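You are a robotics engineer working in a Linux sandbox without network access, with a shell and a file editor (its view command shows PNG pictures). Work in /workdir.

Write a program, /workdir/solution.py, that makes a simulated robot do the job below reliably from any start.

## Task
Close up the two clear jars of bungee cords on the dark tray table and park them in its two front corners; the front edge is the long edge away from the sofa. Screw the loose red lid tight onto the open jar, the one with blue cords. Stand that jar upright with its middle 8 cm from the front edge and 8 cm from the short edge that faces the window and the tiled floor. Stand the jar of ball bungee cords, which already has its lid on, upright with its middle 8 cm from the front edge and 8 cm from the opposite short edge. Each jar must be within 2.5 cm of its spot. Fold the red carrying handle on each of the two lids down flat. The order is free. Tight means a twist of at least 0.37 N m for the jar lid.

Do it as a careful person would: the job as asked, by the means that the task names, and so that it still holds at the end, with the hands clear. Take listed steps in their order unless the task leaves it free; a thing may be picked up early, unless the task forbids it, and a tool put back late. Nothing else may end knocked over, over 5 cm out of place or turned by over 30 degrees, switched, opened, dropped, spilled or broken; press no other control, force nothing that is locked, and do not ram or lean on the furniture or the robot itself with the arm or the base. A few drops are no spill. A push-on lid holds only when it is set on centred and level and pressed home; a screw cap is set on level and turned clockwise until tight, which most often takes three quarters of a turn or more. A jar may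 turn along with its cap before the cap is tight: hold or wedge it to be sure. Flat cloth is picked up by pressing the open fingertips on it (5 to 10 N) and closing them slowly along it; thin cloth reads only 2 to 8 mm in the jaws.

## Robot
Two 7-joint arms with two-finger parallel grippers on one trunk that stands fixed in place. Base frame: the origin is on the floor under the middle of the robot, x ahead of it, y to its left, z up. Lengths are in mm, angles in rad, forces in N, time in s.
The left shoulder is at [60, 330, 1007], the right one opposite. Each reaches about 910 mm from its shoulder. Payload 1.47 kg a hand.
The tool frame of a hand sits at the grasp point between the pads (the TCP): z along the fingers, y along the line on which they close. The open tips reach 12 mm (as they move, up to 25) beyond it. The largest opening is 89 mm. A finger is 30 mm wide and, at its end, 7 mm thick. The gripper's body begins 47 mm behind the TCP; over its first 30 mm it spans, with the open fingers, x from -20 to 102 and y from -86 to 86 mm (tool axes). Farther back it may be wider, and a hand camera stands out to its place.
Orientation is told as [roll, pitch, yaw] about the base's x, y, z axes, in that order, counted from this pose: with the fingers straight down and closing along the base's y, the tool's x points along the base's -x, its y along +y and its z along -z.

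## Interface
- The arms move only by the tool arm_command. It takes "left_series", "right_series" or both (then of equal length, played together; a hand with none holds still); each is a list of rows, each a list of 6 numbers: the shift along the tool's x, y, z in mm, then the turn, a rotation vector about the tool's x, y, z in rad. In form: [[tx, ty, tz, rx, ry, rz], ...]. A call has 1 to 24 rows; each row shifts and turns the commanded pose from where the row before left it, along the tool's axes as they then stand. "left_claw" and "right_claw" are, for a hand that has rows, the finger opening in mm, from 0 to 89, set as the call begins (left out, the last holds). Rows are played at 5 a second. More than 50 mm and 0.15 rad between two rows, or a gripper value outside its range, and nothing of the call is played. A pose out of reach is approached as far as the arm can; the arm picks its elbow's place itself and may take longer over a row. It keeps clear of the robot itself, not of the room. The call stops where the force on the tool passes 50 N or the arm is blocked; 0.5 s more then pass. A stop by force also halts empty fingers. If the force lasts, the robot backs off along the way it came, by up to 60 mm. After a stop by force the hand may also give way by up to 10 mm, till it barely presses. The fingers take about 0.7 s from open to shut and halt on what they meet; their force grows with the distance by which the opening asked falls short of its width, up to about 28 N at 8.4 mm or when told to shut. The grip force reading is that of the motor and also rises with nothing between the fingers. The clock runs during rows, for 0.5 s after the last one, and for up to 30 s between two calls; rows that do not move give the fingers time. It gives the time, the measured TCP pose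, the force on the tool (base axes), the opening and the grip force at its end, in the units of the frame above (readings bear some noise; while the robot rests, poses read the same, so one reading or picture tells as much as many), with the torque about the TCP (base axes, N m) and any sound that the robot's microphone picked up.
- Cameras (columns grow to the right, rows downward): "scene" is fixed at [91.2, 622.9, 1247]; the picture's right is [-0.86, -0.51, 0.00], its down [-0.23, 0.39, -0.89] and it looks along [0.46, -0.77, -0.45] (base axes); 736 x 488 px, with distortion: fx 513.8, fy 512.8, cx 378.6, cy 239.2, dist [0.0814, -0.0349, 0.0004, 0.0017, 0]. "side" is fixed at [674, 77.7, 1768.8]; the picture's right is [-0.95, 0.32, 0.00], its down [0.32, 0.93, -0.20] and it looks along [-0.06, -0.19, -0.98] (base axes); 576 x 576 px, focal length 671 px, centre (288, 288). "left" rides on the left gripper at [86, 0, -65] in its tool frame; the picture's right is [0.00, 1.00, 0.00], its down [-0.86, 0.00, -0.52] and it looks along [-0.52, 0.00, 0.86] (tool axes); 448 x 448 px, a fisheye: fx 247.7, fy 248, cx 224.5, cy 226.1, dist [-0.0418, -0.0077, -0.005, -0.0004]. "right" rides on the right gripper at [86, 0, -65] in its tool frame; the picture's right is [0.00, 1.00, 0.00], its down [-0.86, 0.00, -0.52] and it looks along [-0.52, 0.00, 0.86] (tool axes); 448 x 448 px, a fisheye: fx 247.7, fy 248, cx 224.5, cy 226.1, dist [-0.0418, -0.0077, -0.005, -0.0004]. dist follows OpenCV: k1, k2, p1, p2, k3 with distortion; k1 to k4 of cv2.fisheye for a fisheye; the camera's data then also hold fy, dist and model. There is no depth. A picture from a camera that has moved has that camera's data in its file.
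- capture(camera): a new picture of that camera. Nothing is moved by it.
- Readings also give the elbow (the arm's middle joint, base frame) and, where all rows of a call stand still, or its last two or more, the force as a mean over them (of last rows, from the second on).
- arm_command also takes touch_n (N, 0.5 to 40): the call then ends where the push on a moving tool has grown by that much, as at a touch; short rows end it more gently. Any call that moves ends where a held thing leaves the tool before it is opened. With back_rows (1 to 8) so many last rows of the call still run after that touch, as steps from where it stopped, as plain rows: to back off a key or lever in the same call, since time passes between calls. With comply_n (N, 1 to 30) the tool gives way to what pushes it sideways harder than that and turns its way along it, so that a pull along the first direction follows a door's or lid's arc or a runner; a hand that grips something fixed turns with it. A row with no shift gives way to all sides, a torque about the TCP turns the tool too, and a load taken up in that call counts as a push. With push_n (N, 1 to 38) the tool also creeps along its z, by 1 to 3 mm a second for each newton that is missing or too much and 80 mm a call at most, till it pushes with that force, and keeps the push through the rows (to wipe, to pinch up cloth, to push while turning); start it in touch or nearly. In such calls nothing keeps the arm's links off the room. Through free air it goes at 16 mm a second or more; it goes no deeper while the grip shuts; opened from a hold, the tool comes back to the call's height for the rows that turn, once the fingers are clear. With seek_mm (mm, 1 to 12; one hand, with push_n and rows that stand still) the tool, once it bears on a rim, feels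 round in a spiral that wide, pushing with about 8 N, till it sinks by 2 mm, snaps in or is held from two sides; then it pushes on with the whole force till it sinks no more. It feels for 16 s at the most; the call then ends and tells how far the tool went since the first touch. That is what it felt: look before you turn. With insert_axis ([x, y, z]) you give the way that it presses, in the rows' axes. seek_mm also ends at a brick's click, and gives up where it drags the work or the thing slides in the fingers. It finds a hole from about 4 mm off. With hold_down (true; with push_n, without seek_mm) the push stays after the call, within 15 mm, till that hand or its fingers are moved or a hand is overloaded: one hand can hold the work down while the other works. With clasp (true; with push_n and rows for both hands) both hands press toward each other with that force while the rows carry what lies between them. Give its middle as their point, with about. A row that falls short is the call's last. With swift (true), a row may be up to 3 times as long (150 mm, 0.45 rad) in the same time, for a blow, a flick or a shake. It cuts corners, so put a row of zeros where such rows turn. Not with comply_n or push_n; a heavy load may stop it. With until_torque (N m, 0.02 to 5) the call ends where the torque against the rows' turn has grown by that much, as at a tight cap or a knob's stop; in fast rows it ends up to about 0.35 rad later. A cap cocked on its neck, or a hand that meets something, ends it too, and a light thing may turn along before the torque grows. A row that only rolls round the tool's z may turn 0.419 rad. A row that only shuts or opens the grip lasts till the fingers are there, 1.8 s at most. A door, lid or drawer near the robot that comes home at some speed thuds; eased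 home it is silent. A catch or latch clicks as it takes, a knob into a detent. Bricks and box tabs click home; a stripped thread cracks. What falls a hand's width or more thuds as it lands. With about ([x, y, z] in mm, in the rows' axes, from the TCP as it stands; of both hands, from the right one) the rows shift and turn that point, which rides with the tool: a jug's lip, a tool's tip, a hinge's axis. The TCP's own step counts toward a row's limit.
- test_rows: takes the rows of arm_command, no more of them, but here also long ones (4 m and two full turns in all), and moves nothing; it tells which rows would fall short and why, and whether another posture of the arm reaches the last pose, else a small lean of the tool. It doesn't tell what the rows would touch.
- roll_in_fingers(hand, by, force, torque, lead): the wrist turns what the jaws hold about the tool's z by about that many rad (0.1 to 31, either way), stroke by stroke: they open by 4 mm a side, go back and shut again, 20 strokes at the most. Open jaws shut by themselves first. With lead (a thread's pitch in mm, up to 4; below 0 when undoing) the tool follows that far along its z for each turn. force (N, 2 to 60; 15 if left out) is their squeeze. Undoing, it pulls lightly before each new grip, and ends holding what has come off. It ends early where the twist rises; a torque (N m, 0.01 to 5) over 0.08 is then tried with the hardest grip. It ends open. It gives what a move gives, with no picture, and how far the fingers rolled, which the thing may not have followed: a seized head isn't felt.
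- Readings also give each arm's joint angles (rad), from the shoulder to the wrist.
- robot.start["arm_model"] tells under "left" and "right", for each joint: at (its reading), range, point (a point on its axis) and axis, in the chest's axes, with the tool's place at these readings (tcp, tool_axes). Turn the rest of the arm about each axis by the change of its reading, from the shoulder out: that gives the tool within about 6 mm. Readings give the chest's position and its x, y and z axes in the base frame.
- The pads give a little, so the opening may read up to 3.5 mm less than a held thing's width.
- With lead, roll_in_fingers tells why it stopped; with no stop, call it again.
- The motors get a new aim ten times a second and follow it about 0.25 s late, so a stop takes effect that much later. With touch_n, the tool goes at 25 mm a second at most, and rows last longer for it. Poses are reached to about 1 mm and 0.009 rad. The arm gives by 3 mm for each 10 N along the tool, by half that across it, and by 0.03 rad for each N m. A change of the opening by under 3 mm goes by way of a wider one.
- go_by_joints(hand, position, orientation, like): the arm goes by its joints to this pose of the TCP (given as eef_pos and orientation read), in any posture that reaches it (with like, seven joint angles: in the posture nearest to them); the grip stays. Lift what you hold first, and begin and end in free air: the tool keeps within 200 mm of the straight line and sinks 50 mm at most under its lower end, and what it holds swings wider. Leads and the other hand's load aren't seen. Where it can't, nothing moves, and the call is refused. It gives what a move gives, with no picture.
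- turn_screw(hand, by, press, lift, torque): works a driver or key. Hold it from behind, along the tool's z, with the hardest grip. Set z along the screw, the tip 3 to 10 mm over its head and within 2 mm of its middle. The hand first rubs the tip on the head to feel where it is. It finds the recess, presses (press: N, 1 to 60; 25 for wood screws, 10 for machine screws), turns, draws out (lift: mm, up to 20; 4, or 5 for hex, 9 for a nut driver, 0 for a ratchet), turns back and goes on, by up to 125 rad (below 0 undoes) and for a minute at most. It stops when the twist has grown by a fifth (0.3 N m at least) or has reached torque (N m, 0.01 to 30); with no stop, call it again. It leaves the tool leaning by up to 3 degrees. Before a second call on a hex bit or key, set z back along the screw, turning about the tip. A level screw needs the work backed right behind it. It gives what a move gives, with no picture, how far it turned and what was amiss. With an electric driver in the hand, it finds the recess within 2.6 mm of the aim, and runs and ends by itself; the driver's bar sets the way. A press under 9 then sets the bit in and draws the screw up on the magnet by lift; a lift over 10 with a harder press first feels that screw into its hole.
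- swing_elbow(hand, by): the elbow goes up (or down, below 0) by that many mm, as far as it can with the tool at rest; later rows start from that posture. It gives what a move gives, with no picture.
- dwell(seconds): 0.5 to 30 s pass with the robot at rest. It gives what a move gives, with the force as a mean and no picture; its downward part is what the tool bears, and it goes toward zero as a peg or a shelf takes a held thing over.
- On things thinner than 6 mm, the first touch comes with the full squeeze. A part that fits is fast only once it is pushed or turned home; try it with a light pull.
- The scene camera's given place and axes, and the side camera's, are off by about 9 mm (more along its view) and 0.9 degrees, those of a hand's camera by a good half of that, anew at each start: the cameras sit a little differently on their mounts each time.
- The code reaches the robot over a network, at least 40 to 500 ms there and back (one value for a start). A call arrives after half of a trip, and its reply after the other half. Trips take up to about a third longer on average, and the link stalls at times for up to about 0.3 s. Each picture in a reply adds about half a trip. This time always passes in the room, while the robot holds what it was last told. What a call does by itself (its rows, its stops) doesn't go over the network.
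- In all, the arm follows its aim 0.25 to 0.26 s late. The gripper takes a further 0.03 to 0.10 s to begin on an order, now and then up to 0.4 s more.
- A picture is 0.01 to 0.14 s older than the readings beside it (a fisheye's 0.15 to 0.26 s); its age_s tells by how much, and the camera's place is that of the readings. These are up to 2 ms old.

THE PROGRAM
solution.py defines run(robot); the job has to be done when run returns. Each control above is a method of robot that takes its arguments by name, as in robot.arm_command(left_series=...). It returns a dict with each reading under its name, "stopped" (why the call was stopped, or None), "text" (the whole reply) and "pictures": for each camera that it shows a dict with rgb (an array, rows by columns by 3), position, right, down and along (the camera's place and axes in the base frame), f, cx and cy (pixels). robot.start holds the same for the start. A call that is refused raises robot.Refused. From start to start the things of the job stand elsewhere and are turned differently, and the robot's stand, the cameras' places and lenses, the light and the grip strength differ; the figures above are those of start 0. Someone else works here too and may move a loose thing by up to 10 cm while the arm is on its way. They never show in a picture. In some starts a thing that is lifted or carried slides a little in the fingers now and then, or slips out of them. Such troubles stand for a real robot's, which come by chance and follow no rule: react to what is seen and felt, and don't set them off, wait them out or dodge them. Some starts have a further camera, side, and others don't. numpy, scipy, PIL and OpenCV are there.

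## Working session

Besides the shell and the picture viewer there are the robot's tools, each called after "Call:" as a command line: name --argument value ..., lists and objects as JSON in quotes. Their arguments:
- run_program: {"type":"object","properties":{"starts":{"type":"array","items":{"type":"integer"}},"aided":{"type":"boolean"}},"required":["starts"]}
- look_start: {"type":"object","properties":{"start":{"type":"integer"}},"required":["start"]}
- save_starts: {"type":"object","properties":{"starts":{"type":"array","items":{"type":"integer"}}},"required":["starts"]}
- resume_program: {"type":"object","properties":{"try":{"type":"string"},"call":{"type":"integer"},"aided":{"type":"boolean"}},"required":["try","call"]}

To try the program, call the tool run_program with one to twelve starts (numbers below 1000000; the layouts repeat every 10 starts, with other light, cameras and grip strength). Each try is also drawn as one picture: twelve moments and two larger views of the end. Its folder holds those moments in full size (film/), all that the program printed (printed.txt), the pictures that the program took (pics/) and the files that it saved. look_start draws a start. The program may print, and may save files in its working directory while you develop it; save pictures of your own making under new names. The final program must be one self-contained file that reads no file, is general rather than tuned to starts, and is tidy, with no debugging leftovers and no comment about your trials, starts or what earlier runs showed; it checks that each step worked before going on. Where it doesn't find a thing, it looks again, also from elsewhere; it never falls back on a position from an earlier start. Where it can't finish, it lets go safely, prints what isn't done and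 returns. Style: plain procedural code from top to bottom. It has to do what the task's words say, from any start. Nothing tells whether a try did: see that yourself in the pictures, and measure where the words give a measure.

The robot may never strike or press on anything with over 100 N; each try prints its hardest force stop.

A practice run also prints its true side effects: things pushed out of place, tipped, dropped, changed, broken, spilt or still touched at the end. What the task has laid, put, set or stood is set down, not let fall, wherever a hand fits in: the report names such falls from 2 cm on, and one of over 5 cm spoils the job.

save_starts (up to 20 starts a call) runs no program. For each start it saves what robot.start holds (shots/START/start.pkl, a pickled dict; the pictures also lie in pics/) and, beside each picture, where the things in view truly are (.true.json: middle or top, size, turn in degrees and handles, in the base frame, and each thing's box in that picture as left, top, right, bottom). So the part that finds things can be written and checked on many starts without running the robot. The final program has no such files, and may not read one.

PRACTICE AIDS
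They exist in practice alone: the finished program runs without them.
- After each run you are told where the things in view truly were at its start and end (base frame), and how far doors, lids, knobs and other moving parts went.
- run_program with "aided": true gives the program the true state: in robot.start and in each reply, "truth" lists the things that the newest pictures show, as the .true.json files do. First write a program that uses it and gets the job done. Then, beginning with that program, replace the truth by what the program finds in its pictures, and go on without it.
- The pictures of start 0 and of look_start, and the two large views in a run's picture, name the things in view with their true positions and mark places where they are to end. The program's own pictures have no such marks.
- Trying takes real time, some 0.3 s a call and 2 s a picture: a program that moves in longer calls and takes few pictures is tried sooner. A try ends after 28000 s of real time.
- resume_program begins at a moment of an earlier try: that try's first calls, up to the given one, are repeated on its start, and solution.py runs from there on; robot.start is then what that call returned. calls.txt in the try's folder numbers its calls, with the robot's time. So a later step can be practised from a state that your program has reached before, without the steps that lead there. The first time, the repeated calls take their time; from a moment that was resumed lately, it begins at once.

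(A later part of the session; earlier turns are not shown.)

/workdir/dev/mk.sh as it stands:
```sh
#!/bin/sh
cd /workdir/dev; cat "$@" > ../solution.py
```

```bash
cd /workdir/dev; cat p2_vision.py; cat emu.py
```

```text
# ---------------------------------------------------------------- hand cameras

def make_view(picture, mount):
    """A fisheye picture with its camera moved by the mounting error (shift, turn)."""
    axes = np.array([picture["right"], picture["down"], picture["along"]], float).T
    return SimpleNamespace(
        rgb=np.asarray(picture["rgb"]), dist=np.array(picture["dist"], float),
        focal=np.array([picture["f"], picture.get("fy", picture["f"])]),
        centre=np.array([picture["cx"], picture["cy"]]),
        at=np.array(picture["position"], float) + axes @ mount[:3], axes=axes @ turn(mount[3:]))


def lens_gain(view, angle):
    return 1 + sum(k * angle ** (2 * i + 2) for i, k in enumerate(view.dist))


def project(view, points):
    p = (points - view.at) @ view.axes
    off = np.hypot(p[..., 0], p[..., 1]) + 1e-9
    angle = np.minimum(np.arctan2(off, p[..., 2]), 1.5)
    return p[..., :2] * (angle * lens_gain(view, angle) / off)[..., None] * view.focal + view.centre


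def lens_rays(view, pixels):
    m = (np.asarray(pixels, float) - view.centre) / view.focal
    angle = bent = np.linalg.norm(m, axis=-1) + 1e-9
    for _ in range(6):
        angle = np.minimum(bent / lens_gain(view, angle), 1.45)
    return np.concatenate([m * (np.sin(angle) / bent)[..., None], np.cos(angle)[..., None]], -1)


def pixel_rays(view):
    rows, columns = view.rgb.shape[:2]
    return lens_rays(view, np.dstack(np.meshgrid(np.arange(columns), np.arange(rows)))) @ view.axes.T


def at_height(view, rays, z):
    return view.at + rays * ((z - view.at[2]) / np.minimum(rays[..., 2], -1e-3))[..., None]


def sample(view, image, points):
    """The values of a one-channel image where the points show; 0 outside it."""
    pixels = project(view, points).astype(np.float32)
    flat = pixels.reshape(-1, 2)
    sheet = np.resize(flat, (len(flat) // 1000 + 1, 1000, 2))
    values = cv2.remap(image.astype(np.float32), sheet, None, cv2.INTER_LINEAR)
    return values.ravel()[:len(flat)].reshape(pixels.shape[:-1])


def blur(image, sigma):
    return cv2.GaussianBlur(image.astype(np.float32), (0, 0), sigma)


def log_grey(view):
    return np.log(cv2.cvtColor(view.rgb, cv2.COLOR_RGB2GRAY).astype(np.float32) + 8)


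def free_pixels(view, balls):
    """The pixels that lie in the lens's field and are not covered by the robot."""
    rays = pixel_rays(view)
    along = rays @ view.axes
    free = (along[..., 2] > 0.55) & (along[..., 1] < 0.75 * along[..., 2])
    for ball in balls:
        to = ball[:3] - view.at
        if to @ to > 1.5 * ball[3] ** 2:
            free &= rays @ to < np.sqrt(to @ to - ball[3] ** 2)
    return free


def off_axis(view, rays, xy, low, high):
    """How near each ray passes to an upright axis between two heights."""
    a, b = at_height(view, rays, low)[..., :2] - xy[:2], at_height(view, rays, high)[..., :2] - xy[:2]
    share = np.clip((a * (a - b)).sum(-1) / (((a - b) ** 2).sum(-1) + 1e-9), 0, 1)
    return np.linalg.norm(a + share[..., None] * (b - a), axis=-1)


def fit_mount(pictures):
    """The mounting error that lets the sight lines of matched features meet."""
    sift = cv2.SIFT_create(contrastThreshold=0.015)
    features, pairs = [], []
    for picture in pictures:
        view = make_view(picture, np.zeros(6))
        grey = 255 * (cv2.cvtColor(view.rgb, cv2.COLOR_RGB2GRAY) / 255) ** 0.7
        keys, marks = sift.detectAndCompute(grey.astype(np.uint8), None)
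        features.append((lens_rays(view, np.array([k.pt for k in keys]) - 0.25), marks))
    for i, (rays_i, marks_i) in enumerate(features):
        for j, (rays_j, marks_j) in enumerate(features[:i]):
            matches = [m for m, second in cv2.BFMatcher().knnMatch(marks_i, marks_j, k=2)
                       if m.distance < 0.75 * second.distance]
            a, b = rays_i[[m.queryIdx for m in matches]], rays_j[[m.trainIdx for m in matches]]
            good = (np.linalg.norm(a - b, axis=1) > 0.02) & (a[:, 2] > 0.5) & (b[:, 2] > 0.5)
            pairs.append((i, j, a[good], b[good]))
    spread = np.array([4, 4, 8, 0.008, 0.008, 0.008])

    def misses(mount):
        views = [make_view(picture, mount) for picture in pictures]
        out = [0.2 * mount / spread]
        for i, j, a, b in pairs:
            a, b = a @ views[i].axes.T, b @ views[j].axes.T
            base = views[i].at - views[j].at
            across_a, across_b = np.cross(base, a), np.cross(base, b)
            size = np.sqrt((across_a ** 2 + across_b ** 2).sum(1)) + 1e-9
            out.append(views[i].focal[0] * (across_a * b).sum(1) / size)
        return np.concatenate(out)

    mount = np.zeros(6)
    for scale in (3, 1, 0.3):
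        mount = least_squares(misses, mount, loss="cauchy", f_scale=scale, x_scale=spread).x
    return mount


# ---------------------------------------------------------------- finding things

def table_outline():
    """Points along the edge of the table top and their outward directions."""
    a, b, c = TABLE_HALF_DEPTH, TABLE_HALF_LENGTH, TABLE_CHAMFER
    corners = np.array([[a, b - c], [a - c, b], [c - a, b], [-a, b - c]])
    corners = np.vstack([corners, -corners])
    points, outward = [], []
    for start, end in zip(corners, np.roll(corners, -1, 0)):
        length = np.linalg.norm(end - start)
        for share in np.linspace(0.12, 0.88, int(length / 25)):
            points.append(start + share * (end - start))
            outward.append(np.array([end[1] - start[1], start[0] - end[0]]) / length)
    return np.array(points), np.array(outward)


def find_table(views, guess=None):
    """The middle of the table top and its yaw, as the outline that is dark inside; a guess fixes its height."""
    points, outward = table_outline()
    greys = [log_grey(view) for view in views]

    def best(places, heights, yaws, band):
        found = []
        for z in heights:
            for yaw in yaws:
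                edge = [on_table(np.array([0, 0, z, yaw]), points + side * band * outward)
                        + raised(places, 0)[:, None] for side in (1, -1)]
                score = sum(np.clip(sample(v, g, edge[0]) - sample(v, g, edge[1]), -0.7, 0.7)
                            * sample(v, v.free, edge[1]) for v, g in zip(views, greys)).mean(1)
                found.append((score.max() / len(views), np.r_[places[score.argmax()], z, yaw]))
        return max(found, key=lambda f: f[0])

    table = guess
    if table is None:
        table = best(grid(np.arange(500, 901, 25), np.arange(-300, 301, 25)),
                     np.arange(590, 731, 35), np.arange(-0.45, 0.46, 0.15), 25)[1]
    for band in (20, 12, 7, 4, 2.5):
        steps = np.arange(-2, 3) * band / 2
        heights = table[2] + steps if guess is None else table[2:3]
        score, table = best(table[:2] + grid(steps, steps), heights, table[3] + steps / 250, band)
    return table if score > 0.1 else None


def tiled_side(views, table):
    """+1 if the blue-grey tiles lie beyond the table's left short edge, else -1."""
    blueness = []
    for side in (1, -1):
        floor = raised(on_table(table, grid(np.arange(-500, -99, 25), side * np.arange(500, 901, 25))), 0)
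        tints = [sample(v, np.log((v.rgb[..., 2] + 8.0) / (v.rgb[..., 0] + 8.0)), floor)
                 [sample(v, v.free, floor) > 0.9] for v in views]
        blueness.append(np.median(np.concatenate(tints + [[-0.5]])))
    return 1 if blueness[0] >= blueness[1] else -1


def redness(view):
    red, green, blue = np.moveaxis(view.rgb.astype(np.float32), -1, 0)
    return red - 1.3 * green - 0.3 * blue - 0.8 * np.abs(green - blue)


def find_lids(view, table, heights=LID_LEVELS):
    """The red lids at these heights over the table: the foot of each, and how much of its outline fits."""
    red = redness(view)
    _, labels, stats, _ = cv2.connectedComponentsWithStats((red > 25).astype(np.uint8))
    lids = []
    for label in 1 + np.flatnonzero(stats[1:, cv2.CC_STAT_AREA] > 120):
        corner = np.maximum(stats[label, :2] - 5, 0)
        (left, top), (right, bottom) = corner, corner + stats[label, 2:4] + 10
        patch, own = red[top:bottom, left:right], labels[top:bottom, left:right] == label
        near = cv2.dilate(own.astype(np.uint8), np.ones((7, 7), np.uint8))
        fine = cv2.resize(patch * near, None, fx=3, fy=3) > 0.3 * np.percentile(patch[own], 80)
        contours = cv2.findContours(fine.astype(np.uint8), cv2.RETR_EXTERNAL, cv2.CHAIN_APPROX_NONE)[0]
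        rays = lens_rays(view, corner + (max(contours, key=len)[::3, 0] - 1) / 3) @ view.axes.T
        if rays[:, 2].max() > -0.1:
            continue
        fits = []
        for height in heights:
            foot = table[2] + height
            start = at_height(view, rays, foot + LID_SKIRT / 2).mean(0)[:2]
            if inside_table(table, start) < 0 or view.at[2] < foot + 40:
                continue

            def misses(xy):
                return off_axis(view, rays, xy, foot + 1, foot + LID_SKIRT - 2) - LID_RADIUS

            xy = least_squares(misses, start, loss="cauchy", f_scale=1.0, xtol=1e-5).x
            slack = 1.2 + np.linalg.norm(raised(xy, foot) - view.at) / view.focal[0]
            fitting = at_height(view, rays[np.abs(misses(xy)) < slack], foot + LID_SKIRT / 2)[:, :2] - xy
            sectors = np.unique(np.arctan2(fitting[:, 1], fitting[:, 0]) // (np.pi / 12))
            fits.append((raised(xy, foot), len(sectors) / 24 - (0.2 if height > LID_SEAT else 0)))
        lids += [fit for fit in sorted(fits, key=lambda f: -f[1])[:1] if fit[1] > 0.55]
    return lids


def gather_lids(views, table, heights=LID_LEVELS):
    """The lids that several views agree on, and by how much they lie above their assumed heights."""
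    seen = [(foot, view.at) for view in views for foot, _ in find_lids(view, table, heights)]
    lids, slopes, scatter = [], [np.zeros((1, 2))], [np.zeros((1, 2))]
    while seen:
        feet, cameras = (np.array(part) for part in zip(*seen))
        near = np.linalg.norm(feet[:, None] - feet, axis=-1) < 25
        group = near[near.sum(1).argmax()]
        seen = [one for one, used in zip(seen, group) if not used]
        feet, sights = feet[group], cameras[group] - feet[group]
        middle = np.median(feet, 0)
        if len(feet) > 1 and all(apart(middle, lid) > 55 for lid in lids):
            slope = sights[:, :2] / sights[:, 2:]
            lids.append(middle)
            slopes.append(slope - slope.mean(0))
            scatter.append(feet[:, :2] - feet[:, :2].mean(0))
    slopes, scatter = np.vstack(slopes), np.vstack(scatter)
    return lids, -(slopes * scatter).sum() / ((slopes ** 2).sum() + 0.02)


def speckle(view):
    """Fine colour contrast, 0 on the smooth table top and 1 on the cords."""
    colours = np.log(view.rgb.astype(np.float32) + 20)
    contrast = blur(np.abs(blur(colours, 0.8) - blur(colours, 2.5)).max(-1), 1.5)
    return np.clip((contrast - 0.025) / 0.04, 0, 1)


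def locate_open_jar(views, table, lids):
    """Likely places of the open jar, best first: a speckled column in every view."""
    places = on_table(table, grid(np.arange(-200, 201, 6), np.arange(-294, 295, 6)))
    places = places[inside_table(table, places) > 25]
    for lid in lids:
        places = places[apart(places, lid) > 65]
    column = np.array([30 * spoke + z * UP for spoke in circle(8) for z in (8, 40, 75, 110, 145)])
    seen, speckled = [], []
    for view in views:
        rays = pixel_rays(view)
        usable = view.free & (inside_table(table, at_height(view, rays, table[2])) > 16)
        for lid in lids:
            usable &= off_axis(view, rays, lid, table[2], lid[2] + 40) > LID_RADIUS + 6
        seen.append(sample(view, usable, places[:, None] + column).sum(1))
        speckled.append(sample(view, speckle(view) * usable, places[:, None] + column).sum(1))
    score = np.log((np.array(speckled) + 1.5) / (np.array(seen) + 5) + 0.05).mean(0)
    found = []
    while len(found) < 3:
        near = apart(places, places[score.argmax()]) < 50
        found.append(places[near & (score > score.max() - 0.08)].mean(0))
        score[near] = -np.inf
    return found


def find_mouth(view, table, guess, reach=45):
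    """The open jar from above, by the thin bright circle of its shoulder around the cords."""
    grey = log_grey(view)
    ring = circle(96)
    step = 0.5
    side = np.arange(-reach - 42, reach + 42.1, step)
    z = table[2] + SHOULDER_HEIGHT
    plan = blur(sample(view, grey, raised(guess[:2] + grid(side, side), z)).reshape(len(side), -1), 0.8)
    shifts = len(side) - 2 * int(42 / step)

    def shifted(offset):
        return cv2.getRectSubPix(plan, (shifts, shifts), tuple((len(side) - 1) / 2 + offset[1::-1] / step))

    lines = np.zeros((5, shifts, shifts), np.float32)
    for spoke in ring:
        rings = np.array([shifted((SHOULDER_RADIUS + 0.55 * n) * spoke) for n in range(-6, 7)])
        inner, middle, outer = rings[:5], rings[4:9], rings[8:]
        lines += np.clip((middle - np.maximum(inner, outer)) / 0.05, 0, 1) * (np.abs(inner - outer) < 0.25)
    line = np.max([blur(line / len(ring), 0.8) for line in lines], 0).ravel()
    offsets = grid(*[(np.arange(shifts) - (shifts - 1) / 2) * step] * 2)
    places = raised(guess[:2] + offsets, table[2])
    top = np.argsort(-line)[:400]
    cords = sample(view, speckle(view), places[top, None] + 22 * circle(24) + 165 * UP).mean(1)
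    best = np.argmax(line[top] * (cords > 0.7))
    return places[top[best]], line[top[best]], cords[best]


def find_handle(views, hinge):
    """The way a handle leans and its angle, from the red arch beyond the lid's outline.

    The angle is 0 where no arch shows.
    """
    options = grid(np.arange(72) * np.pi / 36, np.radians(np.arange(10, 91, 5)))
    along = np.linspace(0.1, np.pi - 0.1, 31)[:, None]
    arches = hinge + HANDLE_RADIUS * np.array([
        np.cos(along) * heading(toward + np.pi / 2)
        + np.sin(along) * (np.cos(angle) * heading(toward) + np.sin(angle) * UP) for toward, angle in options])
    arches = np.array([arches + rise * UP for rise in (-2.5, 0, 2.5)])
    score = 0
    for view in views:
        rays = pixel_rays(view)
        beyond = ((off_axis(view, rays, hinge, hinge[2] - HINGE_HEIGHT, hinge[2] - 3) > LID_RADIUS + 2.5)
                  & (off_axis(view, rays, hinge, hinge[2] - 3, hinge[2] + 3) > HANDLE_RADIUS + 6))
        red = blur((redness(view) > 14) & beyond, 3.0) / (blur(beyond, 3.0) + 1e-3)
        score = score + sample(view, beyond * (np.minimum(red, 0.7) - 0.25) / 0.45, arches).sum(-1)
    toward, angle = options[score.max(0).argmax()]
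    return toward, angle if score.max() > 4 else 0.0
"""Kinematic stand-in: python3 emu.py first last mode  (mode: plain | moved)"""
import os; os.environ['OMP_NUM_THREADS']=os.environ['OPENBLAS_NUM_THREADS']='1'
import pickle,sys,io,contextlib,time,numpy as np
SRC=''.join(open('/workdir/dev/'+f).read() for f in ('p1_core.py','p2_vision.py','p3_motion.py','p4_job.py'))
LAY={0:(768,-20,657,-50),1:(655,80,707,50),2:(657,176,657,50),3:(707,36,707,-50),4:(657,-44,657,0),5:(796,-20,707,-50),6:(841,80,707,50),7:(724,30,657,0),8:(719,-20,657,-50),9:(657,-69,657,-50)}
def scenario(seed,mode,verbose=False):
    G={}; exec(SRC,G); g=type('g',(),{k:(staticmethod(v) if callable(v) and not isinstance(v,type) else v) for k,v in G.items() if not k.startswith('__')})
    rng=np.random.default_rng(seed); lay=LAY[seed%10]
    S=pickle.load(open('/workdir/shots/%d/start.pkl'%(seed%20),'rb'))
    table=np.array([lay[2],lay[3],660,0.]); b=np.array([lay[0],lay[1],660.])
    P={'blue':b,'ball':b+[30,-180,0],'lid':b+[-37,120,0]}; note=''
    if mode=='free':
        while True:
            P={k:g.on_table(table,rng.uniform([-160,-250],[160,250])) for k in P}
            v=list(P.values())
            if min(g.inside_table(table,x) for x in v)>45 and min(g.apart(v[i],v[i-1]) for i in range(3))>110 and max(np.linalg.norm(x[:2]) for x in v)<880: break
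        note=str({k:v[:2].round().tolist() for k,v in P.items()})
    if mode=='moved':
        while True:
            k=rng.choice(list(P)); d=rng.uniform(40,100)*g.heading(rng.uniform(0,6.3)); q=P[k]+d
            if g.inside_table(table,q)>42 and all(g.apart(q,P[o])>85 for o in P if o!=k): P[k]=q; note='%s%s'%(k,d[:2].round()); break
    st=dict(on=False,turned=0,flat={'blue':False,'ball':False},grip={'left':None,'right':None},gap=(1e9,''),calls=0)
    now={k:v for k,v in S.items()}
    fake=g.SimpleNamespace(now=now,model=S['arm_model'])
    def stack(): 
        f=sys._getframe(); o=[]
        while f: o.append(f.f_code.co_name); f=f.f_back
        return [n for n in o[::-1] if n in G and n not in('run','order','play','glide','finish_jar')]
    def setq(h,q):
        tcp,ax,_,_=g.chain(fake,h,q[None]); now[h+'_joint angles']=q.tolist(); now[h+'_eef_pos']=tcp[0].tolist()
        with g.warnings.catch_warnings():
            g.warnings.simplefilter('ignore'); now[h+'_orientation']=g.Rotation.from_matrix(ax[0]@g.FINGERS_DOWN).as_euler('xyz').tolist()
        if st['grip'][h]:
            k,rel=st['grip'][h]; P[k]=tcp[0]+ax[0]@rel
            if k=='blue' and st['on']: P['lid']=P['blue']+197*g.UP
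    for h in g.HANDS: setq(h,np.array(now[h+'_joint angles']))
    def check(h):
        B=g.present_balls(fake,h); tcp=np.array(now[h+'_eef_pos'])
        for k,p in P.items():
            if (k=='lid' and st['on']) or g.apart(tcp,p)<45 or (st['grip'][h] and st['grip'][h][0]==k): continue
            H=55 if k=='lid' else 215 if k=='blue' and not st['on'] else 222 if st['flat'][k] else 252
            gap=(np.hypot(np.maximum(0,g.apart(B,p)-38),np.maximum(0,B[:,2]-p[2]-H))-B[:,3]).min()
            if g.apart(tcp,p)<110 and g.tool(fake,h)[1][2,2]>-.5 and tcp[2]<830 and abs((p-tcp)@g.tool(fake,h)[1][:,1])<12: continue
            if gap<st['gap'][0]: st['gap']=(gap,k+' '+'/'.join(stack()[-3:]))
    class R:
        start=S
        class Refused(Exception): pass
        def rep(s,stopped=None): st['calls']+=1; now['stopped']=stopped; return dict(now)
        def dwell(s,seconds): return s.rep()
        def go_by_joints(s,hand,position,orientation,like):
            ax=g.Rotation.from_euler('xyz',orientation).as_matrix()@g.FINGERS_DOWN
            q,ok=g.solve(fake,hand,np.array([position]),ax[None],np.array([like]),20); setq(hand,q[0]); return s.rep()
        def arm_command(s,**k):
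            h='left' if 'left_series' in k else 'right'; rows=k[h+'_series']; stk=stack(); p,ax=g.tool(fake,h)
            if h+'_claw' in k:
                c=k[h+'_claw']; now[h+'_grip_width']=c
                if c>0:
                    if st['grip'][h] and st['grip'][h][0]=='lid' and P['lid'][2]>800: st['on']=True
                    st['grip'][h]=None; now[h+'_wrist_force']=[0,0,0]
                elif 'close_on' in stk:
                    side=ax[2,2]>-.5; n=min(('blue','ball'),key=lambda n:g.apart(P[n],p)) if side else 'lid'
                    now[h+'_grip_width']=68 if side else 75; now[h+'_wrist_force']=[0,0,-3.3]
                    if 'tighten_lid' not in stk: st['grip'][h]=(n,(P[n]-p)@ax)
            stop=None
            if 'seek_mm' in k: rows=[[0,0,20,0,0,0]]
            if 'until_torque' in k:
                st['turned']+=1
                if st['turned']>=3: rows=rows[:8]; stop='torque'; now[h+'_wrist_torque']=[0,0,.6]
            if 'push_n' in k and 'push_handle' in stk: st['flat'][min(('blue','ball'),key=lambda n:g.apart(P[n],p))]=True
            q=np.array(now[h+'_joint angles'])
            for r in rows:
                if not any(r): continue
                p=p+ax@r[:3]; ax=ax@g.turn(r[3:])
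                q,ok=g.solve(fake,h,p[None],ax[None],q[None],8); q=q[0]; setq(h,q); check(h)
                if 'touch_n' in k and (('feel_table' in stk and p[2]<684.5) or (('set_down' in stk or 'let_go' in stk) and st['grip'][h] and P[st['grip'][h][0]][2]<660.5)): stop='touch'; break
                if not ok[0] and np.linalg.norm(g.tool(fake,h)[0]-p)>10: break
            if verbose: print('/'.join(stk[-4:]),h,np.round(now[h+'_eef_pos']),np.round(q,1),file=sys.stderr)
            return s.rep(stop)
    name=lambda job,t:'blue' if t is job.blue else 'ball' if t is job.ball else 'lid'
    def set_up(job): job.table=table+[0,-3,-1.5,0]; G['tour'](job)
    def find_things(job,views):
        job.blue.at,job.ball.at=(g.raised(P[k],job.table[2]) for k in('blue','ball')); job.lid.at=None if st['on'] else g.raised(P['lid'],job.table[2])
        job.blue.closed=st['on']
        if not st['on']: G['sight_alone'](job,job.blue)
    def look(job,hand): p,ax=g.tool(job,hand); return p+ax@job.camera[hand]
    def measure(job,cam,t):
        p=P[name(job,t)]
        if t is job.blue and not t.closed and g.apart(cam,p)>65: return None
        return g.raised(p[:2]+rng.normal(0,.5,2),job.table[2])
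    G.update(take_picture=lambda j,h:None,develop_all=lambda j,s:None,set_up=set_up,find_things=find_things,look=look,measure=measure,
        find_table=lambda v,t:t,tiled_side=lambda v,t:1,lid_edge=lambda j,h:21,
        find_handle=lambda v,hinge:(rng.uniform(0,6.28),0 if st['flat'][min(('blue','ball'),key=lambda n:g.apart(P[n],hinge))] else 1.57))
    out=io.StringIO(); t=time.process_time()
    with contextlib.redirect_stdout(out): G['run'](R())
    lines=out.getvalue().strip().split('\n'); ok=lines[-1]=='Done.'
    msgs=list(dict.fromkeys(l.replace('Setback: ','').replace('the jar of ','') for l in lines[:-1]))
    return '%d %s %s calls %d cpu %.0f gap %.0f %s %s'%(seed,'ok' if ok else 'FAIL',note,st['calls'],time.process_time()-t,st['gap'][0],st['gap'][1] if st['gap'][0]<5 else '',' | '.join(msgs)[:260])
def job1(a): return scenario(*a)
if __name__=='__main__':
    if sys.argv[1]=='v': print(scenario(int(sys.argv[2]),sys.argv[3],True)); sys.exit()
    import multiprocessing as mp
    seeds=[int(x) for x in sys.argv[1].split(',')] if ',' in sys.argv[1] else range(*map(int,sys.argv[1].split(':')))
    with mp.Pool(2) as p:
        for r in p.imap(job1,[(s,sys.argv[2]) for s in seeds]): print(r,flush=True)
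```

```bash
cd /workdir/dev; ./mk.sh p1_core.py p2_vision.py p3_motion.py p4_job.py; timeout 570 python3 emu.py 0:50 moved
```

```text
0 ok lid[54. 14.] calls 172 cpu 27 gap 30  
1 ok ball[60. 76.] calls 162 cpu 21 gap 29  
2 ok blue[-37. -27.] calls 162 cpu 22 gap 28  
3 ok blue[62. 42.] calls 163 cpu 26 gap 30  
4 ok lid[70. -9.] calls 162 cpu 26 gap 26  
5 ok lid[-88.  -9.] calls 161 cpu 27 gap 31  
6 ok ball[-41.  44.] calls 173 cpu 29 gap 11  
7 ok ball[-17.  51.] calls 162 cpu 24 gap 35  
8 ok lid[-42.  90.] calls 163 cpu 27 gap 27  
9 ok ball[-45. -35.] calls 161 cpu 27 gap 27  
10 ok lid[-49.  -4.] calls 163 cpu 24 gap 30  
11 ok blue[-56. -42.] calls 163 cpu 23 gap 28  
12 ok ball[36. 90.] calls 161 cpu 29 gap 30  
13 ok lid[49. 26.] calls 162 cpu 32 gap 41  
14 ok blue[-17. -59.] calls 162 cpu 27 gap 32  
15 ok lid[-50.  73.] calls 161 cpu 25 gap 31  
16 ok ball[-44. -43.] calls 173 cpu 26 gap 22  
17 ok lid[-46. -18.] calls 161 cpu 23 gap 21  
18 ok lid[-16.  81.] calls 162 cpu 22 gap 26  
19 ok ball[-15.  94.] calls 211 cpu 40 gap 29  no hand gets at blue cords.
20 ok lid[49. 47.] calls 173 cpu 39 gap 30  
21 ok blue[-18. -74.] calls 162 cpu 33 gap 33  
22 ok ball[-77.  19.] calls 162 cpu 34 gap 33  
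23 ok blue[54. 57.] calls 163 cpu 32 gap 18  
24 ok ball[-57. -30.] calls 162 cpu 30 gap 33  
25 ok ball[ 8. 39.] calls 174 cpu 33 gap 29  
26 ok lid[49. 22.] calls 173 cpu 34 gap 23  
27 ok blue[42. 41.] calls 162 cpu 25 gap 35  
28 ok ball[ 10. -93.] calls 161 cpu 26 gap 30  
29 ok lid[-70.  -9.] calls 162 cpu 22 gap 30  
30 ok blue[ 16. -74.] calls 174 cpu 17 gap 22  
31 ok ball[-20. -39.] calls 161 cpu 14 gap 31  
32 ok blue[-22. -55.] calls 163 cpu 12 gap 28  
33 ok ball[-47. -30.] calls 162 cpu 13 gap 30  
34 ok blue[-79.   7.] calls 162 cpu 14 gap 32  
35 ok blue[ 62. -26.] calls 174 cpu 15 gap 28  
36 ok blue[-26. -59.] calls 174 cpu 15 gap 36  
37 ok blue[72. 34.] calls 162 cpu 13 gap 38  
38 ok blue[-10. -54.] calls 162 cpu 14 gap 31  
39 ok lid[47. 55.] calls 163 cpu 18 gap 30  
40 ok lid[-15. -41.] calls 173 cpu 26 gap 30  
```

```bash
cd /workdir/dev; ./mk.sh p1_core.py p2_vision.py p3_motion.py p4_job.py h.py; cat sm.py
```

```text
import sys,glob,re,numpy as np
for d in sorted(glob.glob('/workdir/runs/%s_start*'%sys.argv[1]),key=lambda d:int(d.split('start')[1])):
    L=open(d+'/log.txt').read().split('\n')
    seeks=[l for l in L if 'seek_mm' in l]
    tw=[];on=False;strokes=0
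    for l in L:
        if '> tighten_lid' in l: on=True
        elif re.match(r'\s*> ',l): on=False
        if on and 'until_torque' in l: strokes+=1
        if on and re.search(r'arm . 4  ',l): tw.append(float(re.search(r'Tz (\S+)',l)[1]))
    F=[(np.linalg.norm(eval(m[1])),l.split()[0]) for l in L for m in [re.search(r'F (\[[^]]*\])',l)] if m and 'push_n' not in l]
    tb=[l for l in L if l.strip().startswith('table')]
    push=[]; last=''
    for l in L:
        m=re.match(r'\s*> (\w+)',l)
        if m: last=m[1]
        if last=='push_handle' and l.strip() in('= True','= False'): push.append(l.strip()[2])
    edge=[round(float(L[i+2].split('= ')[1]),1) for i,l in enumerate(L) if '> lid_edge' in l]
    ms=[float(m[1]) for l in L for m in [re.search(r'= \(array.*float32\(([\d.]+)\), np',l)] if m]
    print(d.split('_')[-1],'seeks',len(seeks),'strokes',strokes,tw[-3:],'push',''.join(push),'Fmax %.0f %s'%max(F),'mouth min %.2f'%min(ms or [0]),re.search(r'\[[^]]*\]',tb[0])[0] if tb else '','grips',sum('> grip_jar' in l for l in L),sum('> grip_lid' in l for l in L),'edge',edge)
    seen=set()
    for l in L:
        t=None
        if '!!' in l or 'REFUSED' in l: t=l.strip()
        elif 'stopped' in l and not any(k in l for k in('touch_n','seek_mm','until_torque')): t=l.split()[0]+' '+l[l.index('stopped'):]
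        elif re.search('sound|hear|thud|click|crack',l): t=l.split()[0]+' '+l[-120:]
        if t and t not in seen: seen.add(t); print('     ',t[:200])
```

Call:
run_program --starts '[40,41,42,43,44,45,46,47,48,49]'

```text
start 40: the program ran to its end; ended at 611 s after 287 calls; force stops 0; side effects: none; picture: runs/021_start40/film.png
truly, at the start (base frame, mm): blue-cord bungee jar middle [768.0, -20.0, 767.0], turned -90.0 degrees; tray table top [657.0, -50.0, 660.0], turned -90.0 degrees; blue-cord bungee jar handle middle [730.0, 100.0, 702.0], turned to 90.0 degrees (shut 0.0, open 100.0); ball bungee jar middle [798.0, -200.0, 767.0], turned -90.0 degrees; ball bungee jar handle middle [798.0, -201.0, 899.0], turned to 90.0 degrees (shut 0.0, open 100.0)
truly, at the end (base frame, mm): blue-cord bungee jar middle [534.0, 163.0, 767.0], turned -60.0 degrees; tray table top [657.0, -50.0, 660.0], turned -90.0 degrees; blue-cord bungee jar handle middle [536.0, 142.0, 878.0], turned to -0.0 degrees (shut 0.0, open 100.0); ball bungee jar middle [536.0, -268.0, 767.0], turned -88.0 degrees; ball bungee jar handle middle [556.0, -264.0, 878.0], turned to -0.0 degrees (shut 0.0, open 100.0); jar lid middle [536.0, -268.0, 868.0], turned -88.0 degrees; jar lid middle [534.0, 163.0, 868.0], turned -85.0 degrees; strapped ball bungee bundle middle [536.0, -268.0, 754.0], turned -58.0 degrees; strapped blue-cord bungee bundle middle [534.0, 163.0, 754.0], turned 29.0 degrees
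truly, parts that move: blue-cord bungee jar handle turns from 0 (shut) to 100 (open) degrees: 90 at the start, -0 to 100 on the way, -0 at the end; ball bungee jar handle turns from 0 (shut) to 100 (open) degrees: 90 at the start, -0 to 100 on the way, -0 at the end
Done.
calls 287 pics 48 t 611 cpu 47

start 41: the program ran to its end; ended at 783 s after 355 calls; force stops 0; side effects: none; picture: runs/021_start41/film.png
truly, at the start (base frame, mm): blue-cord bungee jar middle [655.0, 80.0, 767.0], turned -90.0 degrees; tray table top [707.0, 50.0, 660.0], turned -90.0 degrees; blue-cord bungee jar handle middle [617.0, 200.0, 702.0], turned to 90.0 degrees (shut 0.0, open 100.0); ball bungee jar middle [685.0, -100.0, 767.0], turned -90.0 degrees; ball bungee jar handle middle [685.0, -101.0, 899.0], turned to 90.0 degrees (shut 0.0, open 100.0); jar lid middle [685.0, -100.0, 868.0], turned -90.0 degrees; strapped ball bungee bundle middle [685.0, -100.0, 754.0], turned -58.0 degrees; strapped blue-cord bungee bundle middle [655.0, 80.0, 754.0], turned -2.0 degrees
truly, at the end (base frame, mm): blue-cord bungee jar middle [587.0, 264.0, 767.0], turned -63.0 degrees; tray table top [707.0, 50.0, 660.0], turned -90.0 degrees; blue-cord bungee jar handle middle [598.0, 246.0, 878.0], turned to -0.0 degrees (shut 0.0, open 100.0); ball bungee jar middle [585.0, -167.0, 767.0], turned -93.0 degrees; ball bungee jar handle middle [606.0, -165.0, 878.0], turned to -0.0 degrees (shut 0.0, open 100.0); jar lid middle [587.0, 264.0, 868.0], turned -58.0 degrees; jar lid middle [585.0, -167.0, 868.0], turned -93.0 degrees; strapped blue-cord bungee bundle middle [587.0, 264.0, 754.0], turned 27.0 degrees
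truly, parts that move: blue-cord bungee jar handle turns from 0 (shut) to 100 (open) degrees: 90 at the start, -0 to 100 on the way, -0 at the end; ball bungee jar handle turns from 0 (shut) to 100 (open) degrees: 90 at the start, -0 to 90 on the way, -0 at the end
Setback: the left hand was held up on its way (stopped in row 10 (left hand): the held thing left the tool; the commanded pose is now the measured one).
Done.
calls 355 pics 64 t 783 cpu 63

start 42: the program ran to its end; ended at 570 s after 270 calls; force stops 0; side effects: none; picture: runs/021_start42/film.png
truly, at the start (base frame, mm): blue-cord bungee jar middle [657.0, 176.0, 767.0], turned -90.0 degrees; tray table top [657.0, 50.0, 660.0], turned -90.0 degrees; blue-cord bungee jar handle middle [619.0, 296.0, 702.0], turned to 90.0 degrees (shut 0.0, open 100.0); ball bungee jar middle [687.0, -4.0, 767.0], turned -90.0 degrees; ball bungee jar handle middle [687.0, -5.0, 899.0], turned to 90.0 degrees (shut 0.0, open 100.0); strapped blue-cord bungee bundle middle [657.0, 176.0, 754.0], turned -2.0 degrees; jar lid middle [687.0, -4.0, 868.0], turned -90.0 degrees
truly, at the end (base frame, mm): blue-cord bungee jar middle [538.0, 262.0, 767.0], turned -78.0 degrees; tray table top [657.0, 50.0, 660.0], turned -90.0 degrees; blue-cord bungee jar handle middle [544.0, 242.0, 878.0], turned to -0.0 degrees (shut 0.0, open 100.0); ball bungee jar middle [537.0, -169.0, 767.0], turned -99.0 degrees; ball bungee jar handle middle [558.0, -169.0, 878.0], turned to -0.0 degrees (shut 0.0, open 100.0); jar lid middle [538.0, 262.0, 868.0], turned -73.0 degrees; jar lid middle [537.0, -169.0, 868.0], turned -99.0 degrees; strapped blue-cord bungee bundle middle [538.0, 262.0, 754.0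], turned 11.0 degrees; strapped ball bungee bundle middle [537.0, -169.0, 754.0], turned -68.0 degrees
truly, parts that move: blue-cord bungee jar handle turns from 0 (shut) to 100 (open) degrees: 90 at the start, -0 to 100 on the way, -0 at the end; ball bungee jar handle turns from 0 (shut) to 100 (open) degrees: 90 at the start, -0 to 90 on the way, -0 at the end
Done.
calls 270 pics 46 t 570 cpu 44

start 43: the program ran to its end; ended at 518 s after 267 calls; force stops 0; side effects: none; picture: runs/021_start43/film.png
truly, at the start (base frame, mm): blue-cord bungee jar middle [707.0, 36.0, 767.0], turned -90.0 degrees; tray table top [707.0, -50.0, 660.0], turned -90.0 degrees; blue-cord bungee jar handle middle [669.0, 156.0, 702.0], turned to 90.0 degrees (shut 0.0, open 100.0); ball bungee jar middle [737.0, -144.0, 767.0], turned -90.0 degrees; ball bungee jar handle middle [737.0, -145.0, 899.0], turned to 90.0 degrees (shut 0.0, open 100.0)
truly, at the end (base frame, mm): blue-cord bungee jar middle [585.0, 163.0, 767.0], turned -77.0 degrees; tray table top [707.0, -50.0, 660.0], turned -90.0 degrees; blue-cord bungee jar handle middle [592.0, 143.0, 878.0], turned to -0.0 degrees (shut 0.0, open 100.0); ball bungee jar middle [585.0, -267.0, 767.0], turned -97.0 degrees; ball bungee jar handle middle [606.0, -266.0, 878.0], turned to -0.0 degrees (shut 0.0, open 100.0); jar lid middle [585.0, -267.0, 868.0], turned -97.0 degrees; jar lid middle [585.0, 163.0, 868.0], turned -70.0 degrees; strapped ball bungee bundle middle [585.0, -267.0, 754.0], turned -66.0 degrees
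truly, parts that move: blue-cord bungee jar handle turns from 0 (shut) to 100 (open) degrees: 90 at the start, -0 to 90 on the way, -0 at the end; ball bungee jar handle turns from 0 (shut) to 100 (open) degrees: 90 at the start, -0 to 90 on the way, -0 at the end
Done.
calls 267 pics 46 t 518 cpu 46

start 44: the program ran to its end; ended at 547 s after 274 calls; force stops 0; side effects: none; picture: runs/021_start44/film.png
truly, at the start (base frame, mm): blue-cord bungee jar middle [657.0, -44.0, 767.0], turned -90.0 degrees; tray table top [657.0, 0.0, 660.0], turned -90.0 degrees; blue-cord bungee jar handle middle [619.0, 76.0, 702.0], turned to 90.0 degrees (shut 0.0, open 100.0); ball bungee jar middle [687.0, -224.0, 767.0], turned -90.0 degrees; ball bungee jar handle middle [687.0, -225.0, 899.0], turned to 90.0 degrees (shut 0.0, open 100.0); jar lid middle [687.0, -224.0, 868.0], turned -90.0 degrees; strapped ball bungee bundle middle [687.0, -224.0, 754.0], turned -58.0 degrees; strapped blue-cord bungee bundle middle [657.0, -44.0, 754.0], turned -2.0 degrees
truly, at the end (base frame, mm): blue-cord bungee jar middle [534.0, 212.0, 767.0], turned -57.0 degrees; tray table top [657.0, 0.0, 660.0], turned -90.0 degrees; blue-cord bungee jar handle middle [537.0, 191.0, 878.0], turned to -0.0 degrees (shut 0.0, open 100.0); ball bungee jar middle [535.0, -218.0, 767.0], turned -83.0 degrees; ball bungee jar handle middle [555.0, -213.0, 878.0], turned to -0.0 degrees (shut 0.0, open 100.0); jar lid middle [535.0, -218.0, 868.0], turned -83.0 degrees; jar lid middle [534.0, 212.0, 868.0], turned -81.0 degrees; strapped ball bungee bundle middle [535.0, -218.0, 754.0], turned -53.0 degrees; strapped blue-cord bungee bundle middle [534.0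, 212.0, 754.0], turned 33.0 degrees
truly, parts that move: blue-cord bungee jar handle turns from 0 (shut) to 100 (open) degrees: 90 at the start, -0 to 100 on the way, -0 at the end; ball bungee jar handle turns from 0 (shut) to 100 (open) degrees: 90 at the start, -0 to 90 on the way, -0 at the end
Done.
calls 274 pics 46 t 547 cpu 48

start 45: the program ran to its end; ended at 619 s after 283 calls; force stops 0; side effects: none; picture: runs/021_start45/film.png
truly, at the start (base frame, mm): blue-cord bungee jar middle [796.0, -20.0, 767.0], turned -90.0 degrees; tray table top [707.0, -50.0, 660.0], turned -90.0 degrees; blue-cord bungee jar handle middle [758.0, 100.0, 702.0], turned to 90.0 degrees (shut 0.0, open 100.0); ball bungee jar middle [826.0, -200.0, 767.0], turned -90.0 degrees; ball bungee jar handle middle [826.0, -201.0, 899.0], turned to 90.0 degrees (shut 0.0, open 100.0); jar lid middle [826.0, -200.0, 868.0], turned -90.0 degrees
truly, at the end (base frame, mm): blue-cord bungee jar middle [587.0, 163.0, 767.0], turned -61.0 degrees; tray table top [707.0, -50.0, 660.0], turned -90.0 degrees; blue-cord bungee jar handle middle [588.0, 142.0, 878.0], turned to -0.0 degrees (shut 0.0, open 100.0); ball bungee jar middle [585.0, -267.0, 767.0], turned -92.0 degrees; ball bungee jar handle middle [606.0, -264.0, 878.0], turned to -0.0 degrees (shut 0.0, open 100.0); jar lid middle [585.0, -267.0, 868.0], turned -92.0 degrees; jar lid middle [587.0, 163.0, 868.0], turned -88.0 degrees; strapped ball bungee bundle middle [585.0, -267.0, 754.0], turned -61.0 degrees
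truly, parts that move: blue-cord bungee jar handle turns from 0 (shut) to 100 (open) degrees: 90 at the start, -0 to 100 on the way, -0 at the end; ball bungee jar handle turns from 0 (shut) to 100 (open) degrees: 90 at the start, -0 to 90 on the way, -0 at the end
Done.
calls 283 pics 48 t 619 cpu 49

start 46: the program ran to its end; ended at 643 s after 318 calls; force stops 0; side effects: none; picture: runs/021_start46/film.png
truly, at the start (base frame, mm): blue-cord bungee jar middle [841.0, 80.0, 767.0], turned -90.0 degrees; tray table top [707.0, 50.0, 660.0], turned -90.0 degrees; blue-cord bungee jar handle middle [803.0, 200.0, 702.0], turned to 90.0 degrees (shut 0.0, open 100.0); ball bungee jar middle [871.0, -100.0, 767.0], turned -90.0 degrees; ball bungee jar handle middle [871.0, -101.0, 899.0], turned to 90.0 degrees (shut 0.0, open 100.0)
truly, at the end (base frame, mm): blue-cord bungee jar middle [587.0, 263.0, 767.0], turned -58.0 degrees; tray table top [707.0, 50.0, 660.0], turned -90.0 degrees; blue-cord bungee jar handle middle [590.0, 242.0, 878.0], turned to -0.0 degrees (shut 0.0, open 100.0); ball bungee jar middle [587.0, -167.0, 767.0], turned -82.0 degrees; ball bungee jar handle middle [607.0, -161.0, 878.0], turned to -0.0 degrees (shut 0.0, open 100.0); jar lid middle [587.0, 263.0, 868.0], turned -80.0 degrees; jar lid middle [587.0, -167.0, 868.0], turned -82.0 degrees; strapped blue-cord bungee bundle middle [587.0, 263.0, 754.0], turned 32.0 degrees
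truly, parts that move: blue-cord bungee jar handle turns from 0 (shut) to 100 (open) degrees: 90 at the start, -0 to 100 on the way, -0 at the end; ball bungee jar handle turns from 0 (shut) to 100 (open) degrees: 90 at the start, -0 to 100 on the way, -0 at the end
Setback: the jar of ball cords slid in the fingers as it was lifted.
Done.
calls 318 pics 53 t 642 cpu 53

start 47: the program ran to its end; ended at 504 s after 266 calls; force stops 0; side effects: none; picture: runs/021_start47/film.png
truly, at the start (base frame, mm): blue-cord bungee jar middle [724.0, 30.0, 767.0], turned -90.0 degrees; tray table top [657.0, 0.0, 660.0], turned -90.0 degrees; blue-cord bungee jar handle middle [686.0, 150.0, 702.0], turned to 90.0 degrees (shut 0.0, open 100.0); ball bungee jar middle [754.0, -150.0, 767.0], turned -90.0 degrees; ball bungee jar handle middle [754.0, -151.0, 899.0], turned to 90.0 degrees (shut 0.0, open 100.0); jar lid middle [754.0, -150.0, 868.0], turned -90.0 degrees; strapped ball bungee bundle middle [754.0, -150.0, 754.0], turned -58.0 degrees; strapped blue-cord bungee bundle middle [724.0, 30.0, 754.0], turned -2.0 degrees
truly, at the end (base frame, mm): blue-cord bungee jar middle [535.0, 214.0, 767.0], turned -58.0 degrees; tray table top [657.0, 0.0, 660.0], turned -90.0 degrees; blue-cord bungee jar handle middle [538.0, 194.0, 878.0], turned to -0.0 degrees (shut 0.0, open 100.0); ball bungee jar middle [536.0, -218.0, 767.0], turned -91.0 degrees; ball bungee jar handle middle [556.0, -215.0, 878.0], turned to -0.0 degrees (shut 0.0, open 100.0); jar lid middle [536.0, -218.0, 868.0], turned -91.0 degrees; jar lid middle [535.0, 214.0, 868.0], turned -80.0 degrees; strapped ball bungee bundle middle [536.0, -218.0, 754.0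], turned -60.0 degrees; strapped blue-cord bungee bundle middle [535.0, 214.0, 754.0], turned 32.0 degrees
truly, parts that move: blue-cord bungee jar handle turns from 0 (shut) to 100 (open) degrees: 90 at the start, -0 to 100 on the way, -0 at the end; ball bungee jar handle turns from 0 (shut) to 100 (open) degrees: 90 at the start, -0 to 90 on the way, -0 at the end
Done.
calls 266 pics 45 t 504 cpu 44

start 48: the program ran to its end; ended at 572 s after 302 calls; force stops 0; side effects: none; picture: runs/021_start48/film.png
truly, at the start (base frame, mm): blue-cord bungee jar middle [719.0, -20.0, 767.0], turned -90.0 degrees; tray table top [657.0, -50.0, 660.0], turned -90.0 degrees; blue-cord bungee jar handle middle [681.0, 100.0, 702.0], turned to 90.0 degrees (shut 0.0, open 100.0); ball bungee jar middle [749.0, -200.0, 767.0], turned -90.0 degrees; ball bungee jar handle middle [749.0, -201.0, 899.0], turned to 90.0 degrees (shut 0.0, open 100.0)
truly, at the end (base frame, mm): blue-cord bungee jar middle [537.0, 160.0, 767.0], turned -58.0 degrees; tray table top [657.0, -50.0, 660.0], turned -90.0 degrees; blue-cord bungee jar handle middle [539.0, 139.0, 878.0], turned to -0.0 degrees (shut 0.0, open 100.0); ball bungee jar middle [535.0, -267.0, 767.0], turned -93.0 degrees; ball bungee jar handle middle [556.0, -265.0, 878.0], turned to -0.0 degrees (shut 0.0, open 100.0); jar lid middle [535.0, -267.0, 868.0], turned -93.0 degrees; jar lid middle [537.0, 160.0, 868.0], turned -84.0 degrees; strapped ball bungee bundle middle [535.0, -267.0, 754.0], turned -63.0 degrees; strapped blue-cord bungee bundle middle [537.0, 160.0, 754.0], turned 31.0 degrees
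truly, parts that move: blue-cord bungee jar handle turns from 0 (shut) to 100 (open) degrees: 90 at the start, -0 to 100 on the way, -0 at the end; ball bungee jar handle turns from 0 (shut) to 100 (open) degrees: 90 at the start, -0 to 90 on the way, -0 at the end
Done.
calls 302 pics 48 t 572 cpu 47

start 49: the program ran to its end; ended at 534 s after 267 calls; force stops 0; side effects: none; picture: runs/021_start49/film.png
truly, at the start (base frame, mm): blue-cord bungee jar middle [657.0, -69.0, 767.0], turned -90.0 degrees; tray table top [657.0, -50.0, 660.0], turned -90.0 degrees; blue-cord bungee jar handle middle [619.0, 51.0, 702.0], turned to 90.0 degrees (shut 0.0, open 100.0); ball bungee jar middle [687.0, -249.0, 767.0], turned -90.0 degrees; ball bungee jar handle middle [687.0, -250.0, 899.0], turned to 90.0 degrees (shut 0.0, open 100.0)
truly, at the end (base frame, mm): blue-cord bungee jar middle [537.0, 161.0, 767.0], turned -46.0 degrees; tray table top [657.0, -50.0, 660.0], turned -90.0 degrees; blue-cord bungee jar handle middle [544.0, 141.0, 878.0], turned to -0.0 degrees (shut 0.0, open 100.0); ball bungee jar middle [534.0, -269.0, 767.0], turned -89.0 degrees; ball bungee jar handle middle [554.0, -265.0, 878.0], turned to -0.0 degrees (shut 0.0, open 100.0); jar lid middle [534.0, -269.0, 868.0], turned -89.0 degrees; jar lid middle [537.0, 161.0, 868.0], turned -69.0 degrees; strapped ball bungee bundle middle [534.0, -269.0, 754.0], turned -59.0 degrees; strapped blue-cord bungee bundle middle [537.0, 161.0, 754.0], turned 43.0 degrees
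truly, parts that move: blue-cord bungee jar handle turns from 0 (shut) to 100 (open) degrees: 90 at the start, -0 to 100 on the way, -0 at the end; ball bungee jar handle turns from 0 (shut) to 100 (open) degrees: 90 at the start, -0 to 90 on the way, -0 at the end
Done.
calls 267 pics 45 t 534 cpu 46
```

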